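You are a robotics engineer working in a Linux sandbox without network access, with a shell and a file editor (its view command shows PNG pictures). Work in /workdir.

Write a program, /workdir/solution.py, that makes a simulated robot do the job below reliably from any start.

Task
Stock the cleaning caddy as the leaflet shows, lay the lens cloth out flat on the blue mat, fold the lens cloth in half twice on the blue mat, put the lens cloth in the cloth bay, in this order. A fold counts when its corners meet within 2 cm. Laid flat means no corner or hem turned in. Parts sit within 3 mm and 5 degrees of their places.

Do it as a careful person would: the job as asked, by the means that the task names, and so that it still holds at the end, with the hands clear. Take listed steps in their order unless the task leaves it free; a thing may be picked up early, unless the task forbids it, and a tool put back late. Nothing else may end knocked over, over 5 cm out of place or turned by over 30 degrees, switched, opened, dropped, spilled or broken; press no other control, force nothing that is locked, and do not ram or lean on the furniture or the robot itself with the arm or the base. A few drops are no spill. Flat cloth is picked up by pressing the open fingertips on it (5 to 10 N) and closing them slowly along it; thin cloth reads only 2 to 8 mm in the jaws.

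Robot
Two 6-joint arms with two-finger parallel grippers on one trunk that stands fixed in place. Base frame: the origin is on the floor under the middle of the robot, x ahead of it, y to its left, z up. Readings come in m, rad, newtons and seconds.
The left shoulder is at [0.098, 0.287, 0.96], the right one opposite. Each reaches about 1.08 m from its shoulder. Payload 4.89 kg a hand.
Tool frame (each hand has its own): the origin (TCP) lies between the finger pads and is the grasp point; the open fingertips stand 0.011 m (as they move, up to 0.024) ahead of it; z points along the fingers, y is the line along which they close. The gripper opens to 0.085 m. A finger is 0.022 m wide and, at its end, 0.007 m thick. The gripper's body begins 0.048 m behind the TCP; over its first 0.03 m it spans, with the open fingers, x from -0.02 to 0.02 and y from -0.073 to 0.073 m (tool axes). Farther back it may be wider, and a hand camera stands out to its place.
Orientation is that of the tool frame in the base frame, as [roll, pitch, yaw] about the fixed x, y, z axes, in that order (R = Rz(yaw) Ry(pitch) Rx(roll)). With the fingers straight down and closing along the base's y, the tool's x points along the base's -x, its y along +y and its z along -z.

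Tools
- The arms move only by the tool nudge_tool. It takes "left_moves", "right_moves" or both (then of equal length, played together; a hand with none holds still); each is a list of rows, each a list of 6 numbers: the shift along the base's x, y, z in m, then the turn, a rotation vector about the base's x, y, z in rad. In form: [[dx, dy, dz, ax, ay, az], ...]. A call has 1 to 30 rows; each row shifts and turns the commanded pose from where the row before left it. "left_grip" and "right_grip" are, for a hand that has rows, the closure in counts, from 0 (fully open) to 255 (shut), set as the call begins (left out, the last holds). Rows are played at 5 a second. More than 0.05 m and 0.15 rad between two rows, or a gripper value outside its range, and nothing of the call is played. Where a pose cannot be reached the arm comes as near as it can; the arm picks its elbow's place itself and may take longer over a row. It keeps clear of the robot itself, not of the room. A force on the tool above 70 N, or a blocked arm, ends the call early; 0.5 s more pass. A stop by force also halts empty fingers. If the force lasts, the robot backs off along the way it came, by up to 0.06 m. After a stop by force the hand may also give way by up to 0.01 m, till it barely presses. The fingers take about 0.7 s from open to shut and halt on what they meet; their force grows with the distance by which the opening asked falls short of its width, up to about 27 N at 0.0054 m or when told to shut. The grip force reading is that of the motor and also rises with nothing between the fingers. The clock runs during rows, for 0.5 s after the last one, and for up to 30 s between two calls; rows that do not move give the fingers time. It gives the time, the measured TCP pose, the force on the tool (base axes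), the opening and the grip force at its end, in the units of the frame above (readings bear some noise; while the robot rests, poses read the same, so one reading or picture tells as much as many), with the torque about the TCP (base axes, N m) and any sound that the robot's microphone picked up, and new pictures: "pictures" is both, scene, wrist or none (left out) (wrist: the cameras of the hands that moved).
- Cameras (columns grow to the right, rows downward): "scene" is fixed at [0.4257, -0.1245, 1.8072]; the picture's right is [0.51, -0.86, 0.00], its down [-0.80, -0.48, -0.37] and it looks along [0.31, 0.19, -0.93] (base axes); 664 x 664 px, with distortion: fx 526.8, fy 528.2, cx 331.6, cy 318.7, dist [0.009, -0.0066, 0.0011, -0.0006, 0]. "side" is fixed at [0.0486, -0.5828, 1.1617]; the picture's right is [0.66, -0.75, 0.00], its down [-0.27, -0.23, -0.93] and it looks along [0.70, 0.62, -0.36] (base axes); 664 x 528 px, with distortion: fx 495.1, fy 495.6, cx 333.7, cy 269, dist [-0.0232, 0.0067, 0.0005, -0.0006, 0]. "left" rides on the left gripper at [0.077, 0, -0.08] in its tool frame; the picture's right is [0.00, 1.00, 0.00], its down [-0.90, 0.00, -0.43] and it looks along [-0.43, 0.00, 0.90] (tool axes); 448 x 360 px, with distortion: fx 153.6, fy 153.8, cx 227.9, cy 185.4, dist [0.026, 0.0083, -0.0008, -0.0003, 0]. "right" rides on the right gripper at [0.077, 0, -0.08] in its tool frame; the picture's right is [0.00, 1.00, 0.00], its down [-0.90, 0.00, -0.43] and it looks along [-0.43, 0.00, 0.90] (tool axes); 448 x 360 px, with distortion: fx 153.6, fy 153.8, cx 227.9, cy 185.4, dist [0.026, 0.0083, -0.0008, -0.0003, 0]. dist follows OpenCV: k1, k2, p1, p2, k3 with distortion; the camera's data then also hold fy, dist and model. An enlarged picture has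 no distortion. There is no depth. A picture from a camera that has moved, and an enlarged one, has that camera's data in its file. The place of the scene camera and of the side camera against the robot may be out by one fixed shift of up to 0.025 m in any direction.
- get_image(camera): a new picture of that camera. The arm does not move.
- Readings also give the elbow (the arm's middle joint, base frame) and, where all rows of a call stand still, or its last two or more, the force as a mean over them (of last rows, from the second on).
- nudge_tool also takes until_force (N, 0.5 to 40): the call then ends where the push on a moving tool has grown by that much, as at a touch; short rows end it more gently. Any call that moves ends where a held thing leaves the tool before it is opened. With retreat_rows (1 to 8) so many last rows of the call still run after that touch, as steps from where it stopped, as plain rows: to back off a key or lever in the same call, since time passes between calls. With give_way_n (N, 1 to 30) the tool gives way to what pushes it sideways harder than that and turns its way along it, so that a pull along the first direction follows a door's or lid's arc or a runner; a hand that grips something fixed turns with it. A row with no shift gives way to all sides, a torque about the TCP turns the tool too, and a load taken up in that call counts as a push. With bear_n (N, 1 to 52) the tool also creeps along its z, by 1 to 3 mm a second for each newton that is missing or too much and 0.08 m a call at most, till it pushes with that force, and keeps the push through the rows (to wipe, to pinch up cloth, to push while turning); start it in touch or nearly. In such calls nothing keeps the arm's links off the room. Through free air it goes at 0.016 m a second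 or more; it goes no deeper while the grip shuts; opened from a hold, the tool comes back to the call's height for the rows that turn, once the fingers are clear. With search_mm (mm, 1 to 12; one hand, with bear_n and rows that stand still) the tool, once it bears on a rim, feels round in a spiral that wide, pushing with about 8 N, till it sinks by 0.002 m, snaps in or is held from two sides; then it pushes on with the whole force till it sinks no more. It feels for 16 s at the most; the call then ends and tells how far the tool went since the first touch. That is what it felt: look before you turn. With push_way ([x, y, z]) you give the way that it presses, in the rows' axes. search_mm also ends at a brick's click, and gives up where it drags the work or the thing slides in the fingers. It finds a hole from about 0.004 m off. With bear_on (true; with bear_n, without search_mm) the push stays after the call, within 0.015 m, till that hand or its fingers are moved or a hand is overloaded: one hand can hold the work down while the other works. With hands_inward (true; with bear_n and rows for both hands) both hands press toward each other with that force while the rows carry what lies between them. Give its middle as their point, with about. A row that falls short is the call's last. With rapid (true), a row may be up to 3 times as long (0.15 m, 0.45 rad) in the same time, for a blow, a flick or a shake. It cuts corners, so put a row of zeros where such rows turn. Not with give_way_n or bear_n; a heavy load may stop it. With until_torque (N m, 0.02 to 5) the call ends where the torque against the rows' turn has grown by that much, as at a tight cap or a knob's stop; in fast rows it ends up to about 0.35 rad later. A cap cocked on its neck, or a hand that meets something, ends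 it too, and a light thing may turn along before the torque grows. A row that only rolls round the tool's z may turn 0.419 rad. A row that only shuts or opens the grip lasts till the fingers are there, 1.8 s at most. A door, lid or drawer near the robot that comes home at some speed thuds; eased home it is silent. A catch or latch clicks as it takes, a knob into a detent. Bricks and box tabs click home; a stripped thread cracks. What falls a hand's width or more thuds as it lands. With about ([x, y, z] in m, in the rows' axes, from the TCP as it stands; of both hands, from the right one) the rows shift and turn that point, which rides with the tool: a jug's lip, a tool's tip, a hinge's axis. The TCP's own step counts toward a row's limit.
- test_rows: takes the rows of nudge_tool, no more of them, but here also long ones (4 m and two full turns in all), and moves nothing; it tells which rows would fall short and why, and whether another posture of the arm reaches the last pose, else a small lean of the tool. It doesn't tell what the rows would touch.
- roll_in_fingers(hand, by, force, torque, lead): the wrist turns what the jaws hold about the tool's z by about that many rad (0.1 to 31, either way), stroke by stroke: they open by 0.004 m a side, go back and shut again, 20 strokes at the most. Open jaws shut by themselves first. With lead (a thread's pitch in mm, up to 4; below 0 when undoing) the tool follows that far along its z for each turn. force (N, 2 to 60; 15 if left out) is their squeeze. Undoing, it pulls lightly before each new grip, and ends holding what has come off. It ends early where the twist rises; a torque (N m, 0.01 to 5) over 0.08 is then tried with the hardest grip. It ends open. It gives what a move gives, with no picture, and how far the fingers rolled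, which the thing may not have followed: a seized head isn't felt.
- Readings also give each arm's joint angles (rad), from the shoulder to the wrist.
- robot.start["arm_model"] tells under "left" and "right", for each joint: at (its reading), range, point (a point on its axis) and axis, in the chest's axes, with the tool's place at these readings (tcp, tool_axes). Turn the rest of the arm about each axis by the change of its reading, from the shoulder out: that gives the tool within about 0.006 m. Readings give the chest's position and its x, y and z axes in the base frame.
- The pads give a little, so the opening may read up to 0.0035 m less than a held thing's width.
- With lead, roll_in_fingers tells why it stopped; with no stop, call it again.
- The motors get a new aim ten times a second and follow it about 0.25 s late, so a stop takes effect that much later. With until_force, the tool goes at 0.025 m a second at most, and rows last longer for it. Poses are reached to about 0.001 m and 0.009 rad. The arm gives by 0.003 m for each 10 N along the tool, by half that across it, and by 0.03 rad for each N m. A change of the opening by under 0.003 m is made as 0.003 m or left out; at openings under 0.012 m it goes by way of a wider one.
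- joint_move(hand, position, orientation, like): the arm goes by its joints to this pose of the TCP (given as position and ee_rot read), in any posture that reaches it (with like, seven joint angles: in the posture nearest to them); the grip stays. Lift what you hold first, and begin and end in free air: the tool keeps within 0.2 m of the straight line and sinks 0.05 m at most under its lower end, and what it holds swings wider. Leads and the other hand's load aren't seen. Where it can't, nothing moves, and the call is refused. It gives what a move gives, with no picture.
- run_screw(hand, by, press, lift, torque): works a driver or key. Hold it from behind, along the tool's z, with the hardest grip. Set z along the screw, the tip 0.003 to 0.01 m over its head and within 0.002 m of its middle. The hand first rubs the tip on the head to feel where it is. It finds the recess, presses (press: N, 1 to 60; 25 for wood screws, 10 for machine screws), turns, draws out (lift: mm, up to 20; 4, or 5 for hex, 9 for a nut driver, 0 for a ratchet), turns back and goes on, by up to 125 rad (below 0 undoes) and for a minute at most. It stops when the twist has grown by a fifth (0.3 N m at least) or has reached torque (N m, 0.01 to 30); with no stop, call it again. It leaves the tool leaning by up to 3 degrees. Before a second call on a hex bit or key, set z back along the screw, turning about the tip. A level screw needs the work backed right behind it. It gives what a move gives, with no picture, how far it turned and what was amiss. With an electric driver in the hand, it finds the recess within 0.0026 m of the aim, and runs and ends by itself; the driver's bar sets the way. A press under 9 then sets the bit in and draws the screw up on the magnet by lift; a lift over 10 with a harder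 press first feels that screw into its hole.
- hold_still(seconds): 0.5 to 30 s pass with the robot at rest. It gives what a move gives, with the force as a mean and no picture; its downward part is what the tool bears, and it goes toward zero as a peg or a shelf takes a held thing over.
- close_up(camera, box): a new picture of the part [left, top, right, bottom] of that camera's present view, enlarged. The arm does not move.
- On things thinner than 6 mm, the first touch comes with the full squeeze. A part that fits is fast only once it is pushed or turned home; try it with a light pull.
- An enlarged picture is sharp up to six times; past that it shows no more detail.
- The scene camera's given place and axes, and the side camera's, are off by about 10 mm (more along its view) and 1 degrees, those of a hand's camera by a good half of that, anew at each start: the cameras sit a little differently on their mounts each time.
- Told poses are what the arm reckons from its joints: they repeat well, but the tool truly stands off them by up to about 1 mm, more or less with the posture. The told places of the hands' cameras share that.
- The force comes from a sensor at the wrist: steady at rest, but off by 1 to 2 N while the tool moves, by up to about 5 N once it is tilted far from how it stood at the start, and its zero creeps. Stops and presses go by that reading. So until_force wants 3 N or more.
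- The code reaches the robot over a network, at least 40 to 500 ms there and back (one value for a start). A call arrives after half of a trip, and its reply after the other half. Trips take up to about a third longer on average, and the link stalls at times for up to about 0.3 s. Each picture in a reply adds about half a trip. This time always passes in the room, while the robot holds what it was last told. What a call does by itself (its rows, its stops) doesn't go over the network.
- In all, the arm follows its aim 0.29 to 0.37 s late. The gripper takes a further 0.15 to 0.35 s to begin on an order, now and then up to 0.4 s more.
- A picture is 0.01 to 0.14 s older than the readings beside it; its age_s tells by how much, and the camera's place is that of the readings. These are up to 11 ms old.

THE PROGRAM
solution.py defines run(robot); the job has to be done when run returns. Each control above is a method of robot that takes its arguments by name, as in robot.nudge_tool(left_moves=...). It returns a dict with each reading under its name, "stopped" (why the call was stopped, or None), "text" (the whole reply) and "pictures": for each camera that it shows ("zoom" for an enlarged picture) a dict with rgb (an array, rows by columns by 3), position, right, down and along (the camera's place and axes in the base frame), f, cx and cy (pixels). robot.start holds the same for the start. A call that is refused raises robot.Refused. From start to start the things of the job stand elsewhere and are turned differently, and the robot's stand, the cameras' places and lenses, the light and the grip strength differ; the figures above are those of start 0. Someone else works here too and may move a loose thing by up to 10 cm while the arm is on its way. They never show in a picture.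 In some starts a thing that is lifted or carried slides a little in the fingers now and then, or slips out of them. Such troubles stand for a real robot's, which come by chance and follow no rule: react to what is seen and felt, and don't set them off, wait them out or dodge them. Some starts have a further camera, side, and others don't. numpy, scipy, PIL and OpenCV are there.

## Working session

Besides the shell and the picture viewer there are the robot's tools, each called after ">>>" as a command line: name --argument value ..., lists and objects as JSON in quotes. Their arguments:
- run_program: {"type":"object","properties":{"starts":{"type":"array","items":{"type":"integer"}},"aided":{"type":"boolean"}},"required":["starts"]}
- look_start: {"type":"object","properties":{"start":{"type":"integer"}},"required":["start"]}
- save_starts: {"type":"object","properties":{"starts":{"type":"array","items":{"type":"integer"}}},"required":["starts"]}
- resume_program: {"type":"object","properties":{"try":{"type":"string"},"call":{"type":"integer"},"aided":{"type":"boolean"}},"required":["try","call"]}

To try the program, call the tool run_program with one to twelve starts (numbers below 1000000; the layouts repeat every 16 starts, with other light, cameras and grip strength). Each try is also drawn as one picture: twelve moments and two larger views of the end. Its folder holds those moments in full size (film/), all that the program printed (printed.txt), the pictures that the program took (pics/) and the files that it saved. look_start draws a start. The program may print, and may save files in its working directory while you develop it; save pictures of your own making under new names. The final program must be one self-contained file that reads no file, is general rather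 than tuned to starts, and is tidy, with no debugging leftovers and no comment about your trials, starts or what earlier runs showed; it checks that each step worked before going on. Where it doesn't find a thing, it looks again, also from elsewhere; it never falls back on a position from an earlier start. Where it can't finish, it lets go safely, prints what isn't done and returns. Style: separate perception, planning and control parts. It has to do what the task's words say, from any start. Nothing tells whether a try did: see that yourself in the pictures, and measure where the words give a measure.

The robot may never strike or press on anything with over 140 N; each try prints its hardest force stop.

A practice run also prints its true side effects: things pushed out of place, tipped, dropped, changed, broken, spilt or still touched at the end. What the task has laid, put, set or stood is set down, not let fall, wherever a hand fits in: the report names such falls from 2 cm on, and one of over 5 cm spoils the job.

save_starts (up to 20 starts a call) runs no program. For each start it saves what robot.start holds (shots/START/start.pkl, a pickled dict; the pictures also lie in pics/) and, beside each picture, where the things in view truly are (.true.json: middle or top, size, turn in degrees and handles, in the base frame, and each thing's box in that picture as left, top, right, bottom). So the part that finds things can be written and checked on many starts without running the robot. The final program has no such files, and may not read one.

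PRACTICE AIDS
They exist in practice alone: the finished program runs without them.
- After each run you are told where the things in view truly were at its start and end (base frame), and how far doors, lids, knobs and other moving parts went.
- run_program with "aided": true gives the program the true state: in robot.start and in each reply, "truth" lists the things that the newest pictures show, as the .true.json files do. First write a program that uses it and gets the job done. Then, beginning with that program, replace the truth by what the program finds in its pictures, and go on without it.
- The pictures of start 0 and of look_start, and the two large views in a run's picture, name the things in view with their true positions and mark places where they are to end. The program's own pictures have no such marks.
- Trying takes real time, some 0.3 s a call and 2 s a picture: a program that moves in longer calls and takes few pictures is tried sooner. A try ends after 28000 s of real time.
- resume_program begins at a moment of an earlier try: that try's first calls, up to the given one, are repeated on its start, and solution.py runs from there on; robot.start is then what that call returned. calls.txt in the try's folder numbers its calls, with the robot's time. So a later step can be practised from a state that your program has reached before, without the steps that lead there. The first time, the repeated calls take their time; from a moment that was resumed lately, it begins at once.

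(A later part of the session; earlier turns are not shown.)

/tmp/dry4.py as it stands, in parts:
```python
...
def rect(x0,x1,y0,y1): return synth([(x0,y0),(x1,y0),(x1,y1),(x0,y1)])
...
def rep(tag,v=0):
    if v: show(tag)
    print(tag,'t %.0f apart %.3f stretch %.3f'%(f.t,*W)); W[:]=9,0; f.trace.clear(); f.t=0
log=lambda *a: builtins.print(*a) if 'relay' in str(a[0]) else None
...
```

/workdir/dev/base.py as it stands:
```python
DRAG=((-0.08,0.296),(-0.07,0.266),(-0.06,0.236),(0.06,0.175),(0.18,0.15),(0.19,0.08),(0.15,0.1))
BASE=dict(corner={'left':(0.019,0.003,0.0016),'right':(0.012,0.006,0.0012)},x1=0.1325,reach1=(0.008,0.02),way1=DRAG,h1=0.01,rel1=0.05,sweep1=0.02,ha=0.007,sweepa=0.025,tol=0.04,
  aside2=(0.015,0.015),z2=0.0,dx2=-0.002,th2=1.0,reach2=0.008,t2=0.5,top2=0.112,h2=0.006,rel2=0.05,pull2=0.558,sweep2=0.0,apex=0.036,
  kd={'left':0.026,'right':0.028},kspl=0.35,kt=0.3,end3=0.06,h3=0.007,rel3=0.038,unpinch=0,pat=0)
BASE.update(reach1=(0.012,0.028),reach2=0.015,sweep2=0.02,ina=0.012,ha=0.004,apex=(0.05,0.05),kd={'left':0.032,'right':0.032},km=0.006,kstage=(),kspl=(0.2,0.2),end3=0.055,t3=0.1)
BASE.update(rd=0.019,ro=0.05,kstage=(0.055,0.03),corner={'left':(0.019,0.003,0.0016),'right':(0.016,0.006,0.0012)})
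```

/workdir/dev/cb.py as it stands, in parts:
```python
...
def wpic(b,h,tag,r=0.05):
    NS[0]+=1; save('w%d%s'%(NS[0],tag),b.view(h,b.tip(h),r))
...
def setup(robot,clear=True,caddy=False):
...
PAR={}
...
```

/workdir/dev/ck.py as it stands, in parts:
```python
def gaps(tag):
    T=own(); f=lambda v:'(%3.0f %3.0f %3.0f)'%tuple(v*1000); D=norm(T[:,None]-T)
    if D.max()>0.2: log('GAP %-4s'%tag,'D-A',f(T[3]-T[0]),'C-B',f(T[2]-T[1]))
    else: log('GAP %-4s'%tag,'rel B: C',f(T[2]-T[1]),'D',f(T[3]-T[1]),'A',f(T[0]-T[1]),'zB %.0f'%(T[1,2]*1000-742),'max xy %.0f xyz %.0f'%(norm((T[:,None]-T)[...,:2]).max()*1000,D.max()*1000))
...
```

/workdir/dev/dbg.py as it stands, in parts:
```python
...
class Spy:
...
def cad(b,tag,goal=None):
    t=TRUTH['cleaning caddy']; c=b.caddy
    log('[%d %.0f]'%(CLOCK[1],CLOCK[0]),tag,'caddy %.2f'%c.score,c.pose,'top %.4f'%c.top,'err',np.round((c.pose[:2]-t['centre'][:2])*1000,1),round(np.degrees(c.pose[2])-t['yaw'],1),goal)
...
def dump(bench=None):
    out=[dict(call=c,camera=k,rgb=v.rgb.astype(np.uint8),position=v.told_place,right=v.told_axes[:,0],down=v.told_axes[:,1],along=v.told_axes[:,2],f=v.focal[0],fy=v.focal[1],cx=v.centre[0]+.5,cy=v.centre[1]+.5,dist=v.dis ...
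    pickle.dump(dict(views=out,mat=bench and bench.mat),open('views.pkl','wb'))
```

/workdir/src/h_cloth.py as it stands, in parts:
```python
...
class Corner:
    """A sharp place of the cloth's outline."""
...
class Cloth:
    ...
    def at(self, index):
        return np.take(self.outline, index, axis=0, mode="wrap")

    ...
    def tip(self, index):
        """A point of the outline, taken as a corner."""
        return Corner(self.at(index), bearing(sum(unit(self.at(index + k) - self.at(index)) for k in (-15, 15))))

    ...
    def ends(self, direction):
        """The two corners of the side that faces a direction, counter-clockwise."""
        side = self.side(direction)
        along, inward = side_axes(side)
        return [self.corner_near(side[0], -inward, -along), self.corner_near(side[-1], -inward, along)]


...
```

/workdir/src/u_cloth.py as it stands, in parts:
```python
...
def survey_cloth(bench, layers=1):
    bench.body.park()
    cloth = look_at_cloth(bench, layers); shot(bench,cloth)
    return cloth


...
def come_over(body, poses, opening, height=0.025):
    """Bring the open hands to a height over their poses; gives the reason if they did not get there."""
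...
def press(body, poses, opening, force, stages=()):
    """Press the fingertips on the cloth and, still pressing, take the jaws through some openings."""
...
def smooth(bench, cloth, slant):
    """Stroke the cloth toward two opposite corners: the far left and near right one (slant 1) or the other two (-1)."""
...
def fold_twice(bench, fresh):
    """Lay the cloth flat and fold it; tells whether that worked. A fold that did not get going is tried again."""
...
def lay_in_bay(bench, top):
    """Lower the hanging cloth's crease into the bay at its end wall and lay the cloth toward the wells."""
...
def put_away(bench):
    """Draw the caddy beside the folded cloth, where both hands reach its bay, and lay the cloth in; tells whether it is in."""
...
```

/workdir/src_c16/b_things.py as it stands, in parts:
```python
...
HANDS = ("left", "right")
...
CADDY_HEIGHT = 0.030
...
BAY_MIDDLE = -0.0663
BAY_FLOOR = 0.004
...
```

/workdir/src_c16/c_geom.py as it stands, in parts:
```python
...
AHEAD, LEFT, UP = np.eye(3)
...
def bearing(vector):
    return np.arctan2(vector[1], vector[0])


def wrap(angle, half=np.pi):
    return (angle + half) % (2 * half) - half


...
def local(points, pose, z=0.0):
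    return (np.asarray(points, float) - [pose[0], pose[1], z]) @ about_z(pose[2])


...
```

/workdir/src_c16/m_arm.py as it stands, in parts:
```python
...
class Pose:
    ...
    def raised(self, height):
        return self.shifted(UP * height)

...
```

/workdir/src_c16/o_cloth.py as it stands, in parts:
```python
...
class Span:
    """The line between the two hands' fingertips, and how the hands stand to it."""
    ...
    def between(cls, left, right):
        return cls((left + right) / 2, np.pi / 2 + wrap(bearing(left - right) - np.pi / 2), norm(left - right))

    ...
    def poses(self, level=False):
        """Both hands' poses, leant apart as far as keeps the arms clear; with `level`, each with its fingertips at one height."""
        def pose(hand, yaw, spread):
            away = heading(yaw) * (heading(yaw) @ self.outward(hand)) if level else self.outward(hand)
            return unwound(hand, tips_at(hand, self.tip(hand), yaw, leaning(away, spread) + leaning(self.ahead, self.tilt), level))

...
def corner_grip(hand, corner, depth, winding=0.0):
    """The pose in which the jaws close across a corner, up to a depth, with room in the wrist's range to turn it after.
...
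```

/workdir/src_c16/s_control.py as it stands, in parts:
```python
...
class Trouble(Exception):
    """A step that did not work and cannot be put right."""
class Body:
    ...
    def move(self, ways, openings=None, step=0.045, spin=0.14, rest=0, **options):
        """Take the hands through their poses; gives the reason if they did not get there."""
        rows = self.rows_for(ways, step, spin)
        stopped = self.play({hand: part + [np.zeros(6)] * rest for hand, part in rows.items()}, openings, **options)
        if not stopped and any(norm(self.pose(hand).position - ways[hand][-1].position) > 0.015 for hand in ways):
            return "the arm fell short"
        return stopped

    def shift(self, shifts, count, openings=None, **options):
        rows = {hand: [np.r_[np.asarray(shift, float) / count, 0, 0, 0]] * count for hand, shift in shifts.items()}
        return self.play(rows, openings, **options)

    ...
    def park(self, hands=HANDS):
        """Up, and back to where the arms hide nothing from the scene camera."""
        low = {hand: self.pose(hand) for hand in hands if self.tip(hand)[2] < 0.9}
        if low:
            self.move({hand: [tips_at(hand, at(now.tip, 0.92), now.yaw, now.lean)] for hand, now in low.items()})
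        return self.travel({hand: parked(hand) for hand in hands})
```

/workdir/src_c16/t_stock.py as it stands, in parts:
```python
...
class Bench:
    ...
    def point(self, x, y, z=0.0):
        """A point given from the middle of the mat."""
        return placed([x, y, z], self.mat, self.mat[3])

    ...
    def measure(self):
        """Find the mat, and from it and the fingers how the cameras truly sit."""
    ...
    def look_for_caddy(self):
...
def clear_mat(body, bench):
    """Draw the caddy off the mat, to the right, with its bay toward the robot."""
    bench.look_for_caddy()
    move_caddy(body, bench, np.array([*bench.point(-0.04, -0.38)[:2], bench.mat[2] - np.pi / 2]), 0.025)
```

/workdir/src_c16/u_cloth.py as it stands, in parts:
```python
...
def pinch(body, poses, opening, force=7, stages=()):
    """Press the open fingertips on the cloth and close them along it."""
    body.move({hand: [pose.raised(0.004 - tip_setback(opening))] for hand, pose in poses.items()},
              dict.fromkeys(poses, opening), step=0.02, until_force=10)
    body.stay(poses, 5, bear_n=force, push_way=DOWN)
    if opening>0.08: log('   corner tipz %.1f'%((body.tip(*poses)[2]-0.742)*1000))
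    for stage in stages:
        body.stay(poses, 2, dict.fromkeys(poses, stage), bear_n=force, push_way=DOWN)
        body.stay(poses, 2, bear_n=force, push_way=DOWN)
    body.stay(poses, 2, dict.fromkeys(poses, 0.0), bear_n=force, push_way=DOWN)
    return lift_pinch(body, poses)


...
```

```bash
cd /workdir && cat > dev/e38.py <<'E'
S1=dict(depth=0.055,stroke=0.07,open=0.0,force=4,stages=(),pull=4)
S2=dict(depth=0.05,stroke=0.012,open=0.02,force=9,stages=(0.038,0.055),pull=5)
S3=dict(depth=0.045,stroke=0.02,open=0.0,force=4,stages=(),pull=4)
S4=dict(depth=0.055,stroke=0.06,open=0.025,force=8,stages=(0.042,),pull=3)
VAR={77:dict(sm=S1,let=(0.022,0.085),fu='vp'),79:dict(sm=S2,let=(0.035,0.085),fu='pv'),80:dict(sm=S3,let=(0.007,0.038),fu='vp'),81:dict(sm=S4,let=(0.022,0.05),fu='pv'),
     82:dict(sm=S1,let=(0.035,0.05),fu='vp'),83:dict(sm=S2,let=(0.05,0.06),fu='vp'),84:dict(sm=S3,let=(0.022,0.085),fu='pv'),85:dict(sm=S4,let=(0.007,0.038),fu='pv'),
     86:dict(sm=S1,again=1,let=(0.035,0.085),fu='vp'),87:dict(sm=S2,again=1,let=(0.035,0.05),fu='vp'),88:dict(sm=S3,again=1,let=(0.05,0.085),fu='vp'),89:dict(sm=S4,again=1,let=(0.015,0.045),fu='vp')}
def after(bench,key):
    b=bench.body; cloth=survey_cloth(bench,3)
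    right,left=cloth.ends(AHEAD); ahead=Span.between(left,right).ahead; inward=bearing(-ahead+np.cross(UP,ahead))
    z=bench.caddy.point(0,BAY_MIDDLE,CADDY_HEIGHT-BAY_FLOOR)[2]+0.012
    P={'right':corner_grip('right',Corner(at(right,z),inward),0.055 if key=='v' else 0.03)}
    w=0.03 if key=='v' else 0.0
    if come_over(b,P,w,0.04): return
    if key=='v': press(b,P,w,9,(0.045,0.06))
    else: press(b,{'right':P['right'].raised(0.005)},w,8)
    log('   tipz %.1f'%((b.tip('right')[2]-z+0.012)*1000)); b.shift({'right':UP*0.05},4); wpic(b,'right','rel'+key,0.09); gaps('fu '+key)
def run(robot):
    b,bench,n=setup(robot); PAR.update(BASE); PAR.update(VAR[n]); PAR['force']=1; log('VARIANT',VAR[n])
    try:
        bench.measure()
        def limit(v):
            if CLOCK[0]>520: Spy.limit=staticmethod(lambda v:0); raise Trouble('time')
        Spy.limit=staticmethod(limit)
        bench.look_for_caddy(); cad(bench,'first')
        if abs(wrap(bench.caddy.pose[2]+np.pi/2))>0.6 or local(at(bench.caddy.pose,0),bench.mat)[1]>-0.33: clear_mat(b,bench)
        ok=fold_twice(bench,True) and put_away(bench); log('RESULT',ok)
        if ok:
            for key in PAR['fu']: after(bench,key)
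    except Trouble as e: log('TROUBLE',e)
    finally: dump(bench)
E
./build.sh dev/dbg.py dev/cb.py dev/ck.py dev/base.py dev/e38.py; cat /tmp/dry4.py; sed -n 1,140p src/t_stock.py
```

```text
import sys,os; sys.path.insert(0,'/workdir'); os.chdir('/tmp/dry_start1')
from fake import *
exec(open('/workdir/solution.py').read())
R=sys.argv[1]; f=Fake(R); S=[v for v in f.V if v['camera']=='scene']; PAR.update(BASE); f.cur=S[-1]
b=Body(Spy(f)); bench=Bench(b); bench.mat=pickle.load(open(f'/workdir/runs/{R}/views.pkl','rb'))['mat']; b.mounts['scene'][:]=S[-1]['mount']
bench.edge=-0.2203; b.view('scene'); bench.look_for_caddy(); print(bench.mat,bench.caddy.pose)
def synth(pts):
    pts=np.array(pts,float); P=Plan.__new__(Plan); P.origin=np.array([0.4,-0.6,0.745]); P.rgb=np.zeros((900,1400,3))
    c=((pts-P.origin[:2])*1000).astype(np.int32); m=cv2.fillPoly(np.zeros((900,1400),np.uint8),[c[:,::-1].copy()],1)
    return Cloth(P,blobs(m>0,100)[0][:,::-1])
def rect(x0,x1,y0,y1): return synth([(x0,y0),(x1,y0),(x1,y1),(x0,y1)])
Q=[]; CUR=[None]
def look_at_cloth(bench,layers=1):
    CUR[0]=Q.pop(0) if Q else CUR[0]; return CUR[0]
def find_cloth(v,z): return CUR[0]
Cloth.unmoved=lambda *a:True; cloth_share=lambda *a:0
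def show(tag):
    print(tag,f.t); 
    for p,R_ in f.trace:
        P={h:Pose(p[h],0) for h in p}
        print('  ',np.round(p['left'],3),np.round(p['right'],3),np.round(R_['left'][:,2],2),np.round(R_['right'][:,2],2))
    f.trace.clear(); f.t=0
_n=f.nudge_tool; W=[9,0]
def nt(**k):
    r=_n(**k); b.note(r); P={h:b.pose(h) for h in HANDS}; W[0]=min(W[0],arms_apart(P)); W[1]=max(W[1],*[stretch(h,P[h]) for h in P]); return r
f.nudge_tool=nt
def rep(tag,v=0):
    if v: show(tag)
    print(tag,'t %.0f apart %.3f stretch %.3f'%(f.t,*W)); W[:]=9,0; f.trace.clear(); f.t=0
log=lambda *a: builtins.print(*a) if 'relay' in str(a[0]) else None
for M in ((0.868,-0.125),(0.818,0.025),(0.868,-0.075),(0.818,-0.125)):
  bench.mat[:2]=M; mx,my=M
  for lw,x0 in ((1,-0.16),(-1,-0.17)):
    flat=rect(mx+x0,mx+x0+.29,my-.145,my+.145); CUR[0]=flat; b.park(); t=time.time(); print(M,lw)
    p=plan_relay(flat,lw); print('  t %.1f'%(time.time()-t),p.way,np.round(p.turns,2),[(round(q.yaw,2),q.tip) for q in p.poses.values()])
    log2,log=log,lambda *a:None
    lay_again(bench,flat,lw); print('  end',[round(b.pose(h).yaw,2) for h in HANDS],[b.tip(h) for h in HANDS]); put_cloth_down(bench); b.park(); rep('again'); log=log2

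# ---------------------------------------------------------------- the job: getting to know the bench

DOWN = [0.0, 0.0, -1.0]


class Bench:
    """What is known of the things on the bench, and the looks that bring it up to date."""

    def __init__(self, body):
        self.body = body
        self.mat = None
        self.edge = None
        self.caddy = None
        self.loose = {}
        self.stocked = []
        self.fallen = set()
        self.heap = np.zeros((0, 3))

    @property
    def height(self):
        return self.mat[3] - MAT_THICKNESS

    def point(self, x, y, z=0.0):
        """A point given from the middle of the mat."""
        return placed([x, y, z], self.mat, self.mat[3])

    def on_bench(self, point):
        x, y, _ = local(point, self.mat)
        return -0.25 < x < 0.3 and abs(y) < 0.8

    def caddy_at(self, pose, slack):
        return norm((self.caddy.pose - pose)[:2]) < slack and abs(wrap(self.caddy.pose[2] - pose[2])) < 5 * slack

    def obstacles(self, without=None):
        parts = [*self.loose.values(), *map(self.caddy.seated, self.stocked)]
        return [part for part in parts if part.kind is not without]

    def floor(self, point):
        """The height of the bench or the mat at a point."""
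        return self.mat[3] if abs(local(point, self.mat)[:2]).max() < MAT / 2 else self.height

    def relief(self, without=None):
        shapes = [points for part in self.obstacles(without) for _, points in part.pieces()]
        shapes += [placed(rectangle(0, 0, (MAT, MAT), 0), self.mat, self.mat[3]), placed(LEAFLET, self.mat, self.height),
                   placed(rectangle(0, 0, CADDY, 0), self.caddy.pose, self.caddy.top), self.heap]
        return Relief(self.mat, filter(len, shapes))

    def free_spots(self, near, relief):
        """Level places with room round them, the nearest to a point first."""
        spots = [self.point(x, y) for x in np.arange(-0.1, 0.11, 0.025) for y in np.arange(-0.1, 0.56, 0.025)
                 if abs(y - MAT / 2) > 0.03]
        spots = [at(spot, self.floor(spot)) for spot in spots
                 if relief.lack(np.vstack([circle(*spot[:2], radius, spot[2] + 0.003, 24) for radius in (0.02, 0.045, 0.07)])) < 0]
        return sorted(spots, key=lambda spot: norm(spot - near))

    def measure(self):
        """Find the mat, and from it and the fingers how the cameras truly sit."""
        body = self.body
        for _ in range(3):
            body.park()
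            self.mat = find_mat(body.view("scene"))
            if self.mat is None:
                continue
            views = [body.view("scene", self.point(0, 0), 0.3)]
            for x, y, z, yaw in ((-0.12, 0.22, 0.26, -1.4), (-0.1, 0.17, 0.22, 0.0), (-0.1, 0.14, 0.22, 1.4)):
                body.move({hand: [Pose(self.point(x, SIDE[hand] * y, z), SIDE[hand] * yaw)] for hand in HANDS},
                          {hand: STROKE for hand in HANDS}, rest=1)
                views += [body.view(hand) for hand in HANDS]
            if calibrate(views, self.mat, body.mounts) > 0.12:
                self.edge = find_bench_edge(views[0], self.mat); log('edge',self.edge)
                return
        raise Trouble("the blue mat was not found")

    def look_for_caddy(self):
        body = self.body
        body.park()
        for attempt in range(3):
            rough = search_caddy(body.view("scene"), self.point(0, -0.25), (0.22, 0.45), self.mat[3] + CADDY_HEIGHT - 0.001, self.stocked)
            caddy = fit_caddy(rough, body.view("scene", rough.point(0, 0), 0.22), 0.004, self.stocked)
            if caddy.score > 0.7:
                self.caddy = caddy
                return
            view = self.look_down("right", self.point(-0.1, -0.2 * attempt))
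            caddy = search_caddy(view, self.point(0, -0.25), (0.22, 0.45), rough.top, self.stocked)
            body.park()
            if caddy.score > 0.6:
                self.caddy = caddy
                return
        raise Trouble("the caddy was not found")

    def look_down(self, hand, point, yaw=np.pi * 0.9):
        """A hand's picture of the bench round a point, from high above it."""
        self.body.move({hand: [tips_at(hand, at(point, self.height + 0.25), SIDE[hand] * -yaw)]}, {hand: STROKE}, rest=1)
        return self.body.view(hand)

    def check_caddy(self, view):
        """Bring the caddy's pose up to date from a hand's view; tells whether it was seen."""
        caddy = fit_caddy(self.caddy, view, 0.008, self.stocked)
        if caddy.score < 0.45:
            caddy = search_caddy(view, self.caddy.pose, (0.13, 0.13), self.caddy.top, self.stocked)
        if caddy.score >= 0.45:
            self.caddy = caddy
        return caddy.score >= 0.45

    def look_for_parts(self):
        """Find all parts that are not in their wells: by the scene camera, then from the hand."""
        body = self.body
        body.park()
        self.loose = {}
        for look in (lambda: body.view("scene", self.point(-0.02, 0.4), 0.3),
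                     lambda: body.view("scene", self.point(0, 0), 0.3),
                     lambda: self.look_down("left", self.point(-0.1, 0.15)),
                     lambda: self.look_down("left", self.point(-0.1, 0.45)),
                     lambda: self.look_down("left", self.point(0.0, 0.3), 0.0)):
            view = look()
            self.find_parts([kind for kind in KINDS if kind not in self.stocked and kind not in self.loose], view)
            if len(self.loose) + len(self.stocked) == len(KINDS):
                return

    def find_parts(self, kinds, view):
        """Search a view for parts, the plainest first, each keeping the others off its place."""
        for kind in sorted(kinds, key=lambda kind: (kind in self.fallen, sum(colour == "white" for colour, _ in kind.pieces))):
            others = self.obstacles(kind)

            def free(spot, in_caddy):
                return (self.on_bench(spot) and (caddy_gap(self.caddy.pose, spot[None]) < 0) == in_caddy
                        and all(part.distance(at(spot, part.middle[2])) > 0.008 for part in others))

            ways = [(self.height, False, False)]
            if kind in self.fallen:
                ways += [(self.height, False, True), *product((self.caddy.top, self.caddy.top - WELL_DEPTH), [True], (False, True))]
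            parts = [search(kind, view, floor, partial(free, in_caddy=in_caddy), lying) for floor, in_caddy, lying in ways]
            part = min(filter(None, parts), key=worst_last, default=None)
            if part and part.score > SURE:
                beside = caddy_gap(self.caddy.pose, part.middle[None]) > 0
                self.loose[kind] = replace(part, foot=part.foot + UP * beside * (self.floor(part.middle) - self.height))
                err(self.loose[kind],'found')

    def look_for_heap(self):
```

```bash
cd /workdir && python3 - <<'E'
s=open('/tmp/dry4.py').read()
s=s[:s.index("log=lambda *a: builtins")]+'''log=lambda *a: builtins.print(*a) if 'smoothed' in str(a[0]) else None
save=lambda *a:0
for M in ((0.868,-0.125),(0.818,0.025)):
  bench.mat[:2]=M; mx,my=M
  for sm in (S1,S2,S3,S4):
   PAR['sm']=sm
   for sl in (1,-1):
    flat=rect(mx-.155,mx+.14,my-.145,my+.145); CUR[0]=flat; b.park()
    smooth(bench,flat,sl); print('  end',[round(b.pose(h).yaw,2) for h in HANDS],[b.tip(h)-[mx,my,0] for h in HANDS]); b.park(); rep('smooth')
bench.caddy.pose[:]=(mx-0.045,my-0.2,-np.pi/2); PAR['let']=(0.035,0.085)
top=Span(bench.point(-0.1,0,0.2),np.pi/2,0.11,np.array([-np.pi*1.25,np.pi/4]),-0.3,np.array([0.2,0.2])); b.move({h:[p] for h,p in top.poses().items()},{h:0.005 for h in HANDS})
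holds=lambda *a:True
lay_in_bay(bench,top); rep('bay',1); CUR[0]=rect(mx-0.185,mx-0.035,my-0.275,my-0.125)
after(bench,'v'); rep('v',1); after(bench,'p'); rep('p')
'''
open('/tmp/dry5.py','w').write(s)
E
python3 /tmp/dry5.py 041_start2 2>&1 | tail -90 | cut -c1-170
```

```text
[ 0.8687 -0.0745 -0.0023  0.7419] [ 0.824  -0.4606  0.1374]
   smoothed 1 [array([0., 0., 0.]), array([0., 0., 0.])] [0.76, 0.0]
  end [np.float64(-0.02), np.float64(0.78)] [array([0.1597, 0.155 , 0.7866]), array([-0.1742, -0.1639,  0.779 ])]
smooth t 32 apart 0.129 stretch 0.973
   smoothed -1 [array([0., 0., 0.]), array([0., 0., 0.])] [0.0, 0.54]
  end [np.float64(-0.77), np.float64(2.37)] [array([-0.1745,  0.1624,  0.779 ]), array([ 0.1583, -0.1632,  0.7847])]
smooth t 21 apart 0.045 stretch 0.973
   smoothed 1 [array([0., 0., 0.]), array([0., 0., 0.])] [0.6, 0.0]
  end [np.float64(-0.02), np.float64(0.78)] [array([0.1218, 0.1178, 0.785 ]), array([-0.1364, -0.1267,  0.7788])]
smooth t 23 apart 0.142 stretch 0.974
   smoothed -1 [array([0., 0., 0.]), array([0., 0., 0.])] [0.0, 0.28]
  end [np.float64(-0.77), np.float64(2.37)] [array([-0.1366,  0.1253,  0.7788]), array([ 0.1204, -0.1261,  0.7818])]
smooth t 24 apart 0.087 stretch 0.976
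   smoothed 1 [array([0., 0., 0.]), array([0., 0., 0.])] [0.64, 0.0]
  end [np.float64(-0.02), np.float64(0.78)] [array([0.131 , 0.1269, 0.7856]), array([-0.1457, -0.1359,  0.779 ])]
smooth t 19 apart 0.149 stretch 0.971
   smoothed -1 [array([0., 0., 0.]), array([0., 0., 0.])] [0.0, 0.34]
  end [np.float64(-0.77), np.float64(2.37)] [array([-0.1459,  0.1344,  0.779 ]), array([ 0.1296, -0.1352,  0.7827])]
smooth t 19 apart 0.086 stretch 0.975
   smoothed 1 [array([0., 0., 0.]), array([0., 0., 0.])] [0.72, 0.0]
  end [np.float64(-0.02), np.float64(0.78)] [array([0.1525, 0.148 , 0.7858]), array([-0.1671, -0.1569,  0.7786])]
smooth t 23 apart 0.129 stretch 0.973
   smoothed -1 [array([0., 0., 0.]), array([0., 0., 0.])] [0.0, 0.48]
  end [np.float64(-0.77), np.float64(2.37)] [array([-0.1673,  0.1554,  0.7786]), array([ 0.1511, -0.1562,  0.7837])]
smooth t 23 apart 0.050 stretch 0.974
   smoothed 1 [array([0., 0., 0.]), array([0., 0., 0.])] [0.32, 0.0]
  end [np.float64(-2.36), np.float64(0.78)] [array([0.1572, 0.1629, 0.7825]), array([-0.1742, -0.1629,  0.779 ])]
smooth t 21 apart 0.085 stretch 0.976
   smoothed -1 [array([0., 0., 0.]), array([0., 0., 0.])] [0.0, 0.52]
  end [np.float64(-0.78), np.float64(2.36)] [array([-0.1737,  0.1631,  0.779 ]), array([ 0.1565, -0.163 ,  0.7845])]
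smooth t 21 apart 0.062 stretch 0.975
   smoothed 1 [array([0., 0., 0.]), array([0., 0., 0.])] [0.12, 0.0]
  end [np.float64(-2.36), np.float64(0.78)] [array([0.1194, 0.1257, 0.7801]), array([-0.1364, -0.1257,  0.7788])]
smooth t 23 apart 0.132 stretch 0.976
   smoothed -1 [array([0., 0., 0.]), array([0., 0., 0.])] [0.0, 0.28]
  end [np.float64(-0.78), np.float64(2.36)] [array([-0.136 ,  0.1259,  0.7788]), array([ 0.1188, -0.1257,  0.7818])]
smooth t 24 apart 0.106 stretch 0.976
   smoothed 1 [array([0., 0., 0.]), array([0., 0., 0.])] [0.16, 0.0]
  end [np.float64(-2.36), np.float64(0.78)] [array([0.1286, 0.1348, 0.7808]), array([-0.1457, -0.1349,  0.779 ])]
smooth t 19 apart 0.134 stretch 0.977
   smoothed -1 [array([0., 0., 0.]), array([0., 0., 0.])] [0.0, 0.34]
  end [np.float64(-0.78), np.float64(2.36)] [array([-0.1453,  0.135 ,  0.779 ]), array([ 0.128 , -0.1348,  0.7827])]
smooth t 19 apart 0.104 stretch 0.975
   smoothed 1 [array([0., 0., 0.]), array([0., 0., 0.])] [0.28, 0.0]
  end [np.float64(-2.36), np.float64(0.78)] [array([0.1501, 0.1559, 0.7816]), array([-0.1671, -0.1559,  0.7786])]
smooth t 23 apart 0.092 stretch 0.976
   smoothed -1 [array([0., 0., 0.]), array([0., 0., 0.])] [0.0, 0.48]
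  end [np.float64(-0.78), np.float64(2.36)] [array([-0.1666,  0.1561,  0.7786]), array([ 0.1494, -0.1559,  0.7837])]
smooth t 23 apart 0.066 stretch 0.974
bay 14.0
   [0.711 0.085 0.963] [ 0.711 -0.034  0.963] [ 0.29 -0.2  -0.94] [ 0.29  0.2  -0.94]
   [ 0.756 -0.115  0.788] [ 0.756 -0.235  0.788] [ 0.1  -0.2  -0.98] [ 0.1   0.2  -0.98]
   [ 0.759 -0.115  0.783] [ 0.754 -0.229  0.811] [ 0.1  -0.2  -0.98] [ 0.1   0.2  -0.98]
   [ 0.759 -0.115  0.783] [ 0.754 -0.229  0.811] [ 0.1  -0.2  -0.98] [ 0.1   0.2  -0.98]
   [ 0.759 -0.115  0.823] [ 0.754 -0.229  0.851] [ 0.1  -0.2  -0.98] [ 0.1   0.2  -0.98]
bay t 0 apart 0.028 stretch 0.891
v 20.6
   [ 0.759 -0.115  0.942] [ 0.754 -0.229  0.942] [ 0.1  -0.2  -0.98] [ 0.1   0.2  -0.98]
   [0.42 0.5  1.05] [ 0.42 -0.5   1.05] [ 0.  0. -1.] [-0. -0. -1.]
   [0.42 0.5  1.05] [ 0.751 -0.219  0.873] [ 0.  0. -1.] [ 0.  0. -1.]
   [0.42 0.5  1.05] [ 0.751 -0.219  0.823] [ 0.  0. -1.] [ 0.  0. -1.]
   [0.42 0.5  1.05] [ 0.751 -0.219  0.787] [ 0.  0. -1.] [ 0.  0. -1.]
   [0.42 0.5  1.05] [ 0.751 -0.219  0.787] [ 0.  0. -1.] [ 0.  0. -1.]
   [0.42 0.5  1.05] [ 0.751 -0.219  0.787] [ 0.  0. -1.] [ 0.  0. -1.]
   [0.42 0.5  1.05] [ 0.751 -0.219  0.787] [ 0.  0. -1.] [ 0.  0. -1.]
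   [0.42 0.5  1.05] [ 0.751 -0.219  0.787] [ 0.  0. -1.] [ 0.  0. -1.]
   [0.42 0.5  1.05] [ 0.751 -0.219  0.787] [ 0.  0. -1.] [ 0.  0. -1.]
   [0.42 0.5  1.05] [ 0.751 -0.219  0.837] [ 0.  0. -1.] [ 0.  0. -1.]
v t 0 apart 0.023 stretch 0.919
p t 16 apart 0.581 stretch 0.792
```

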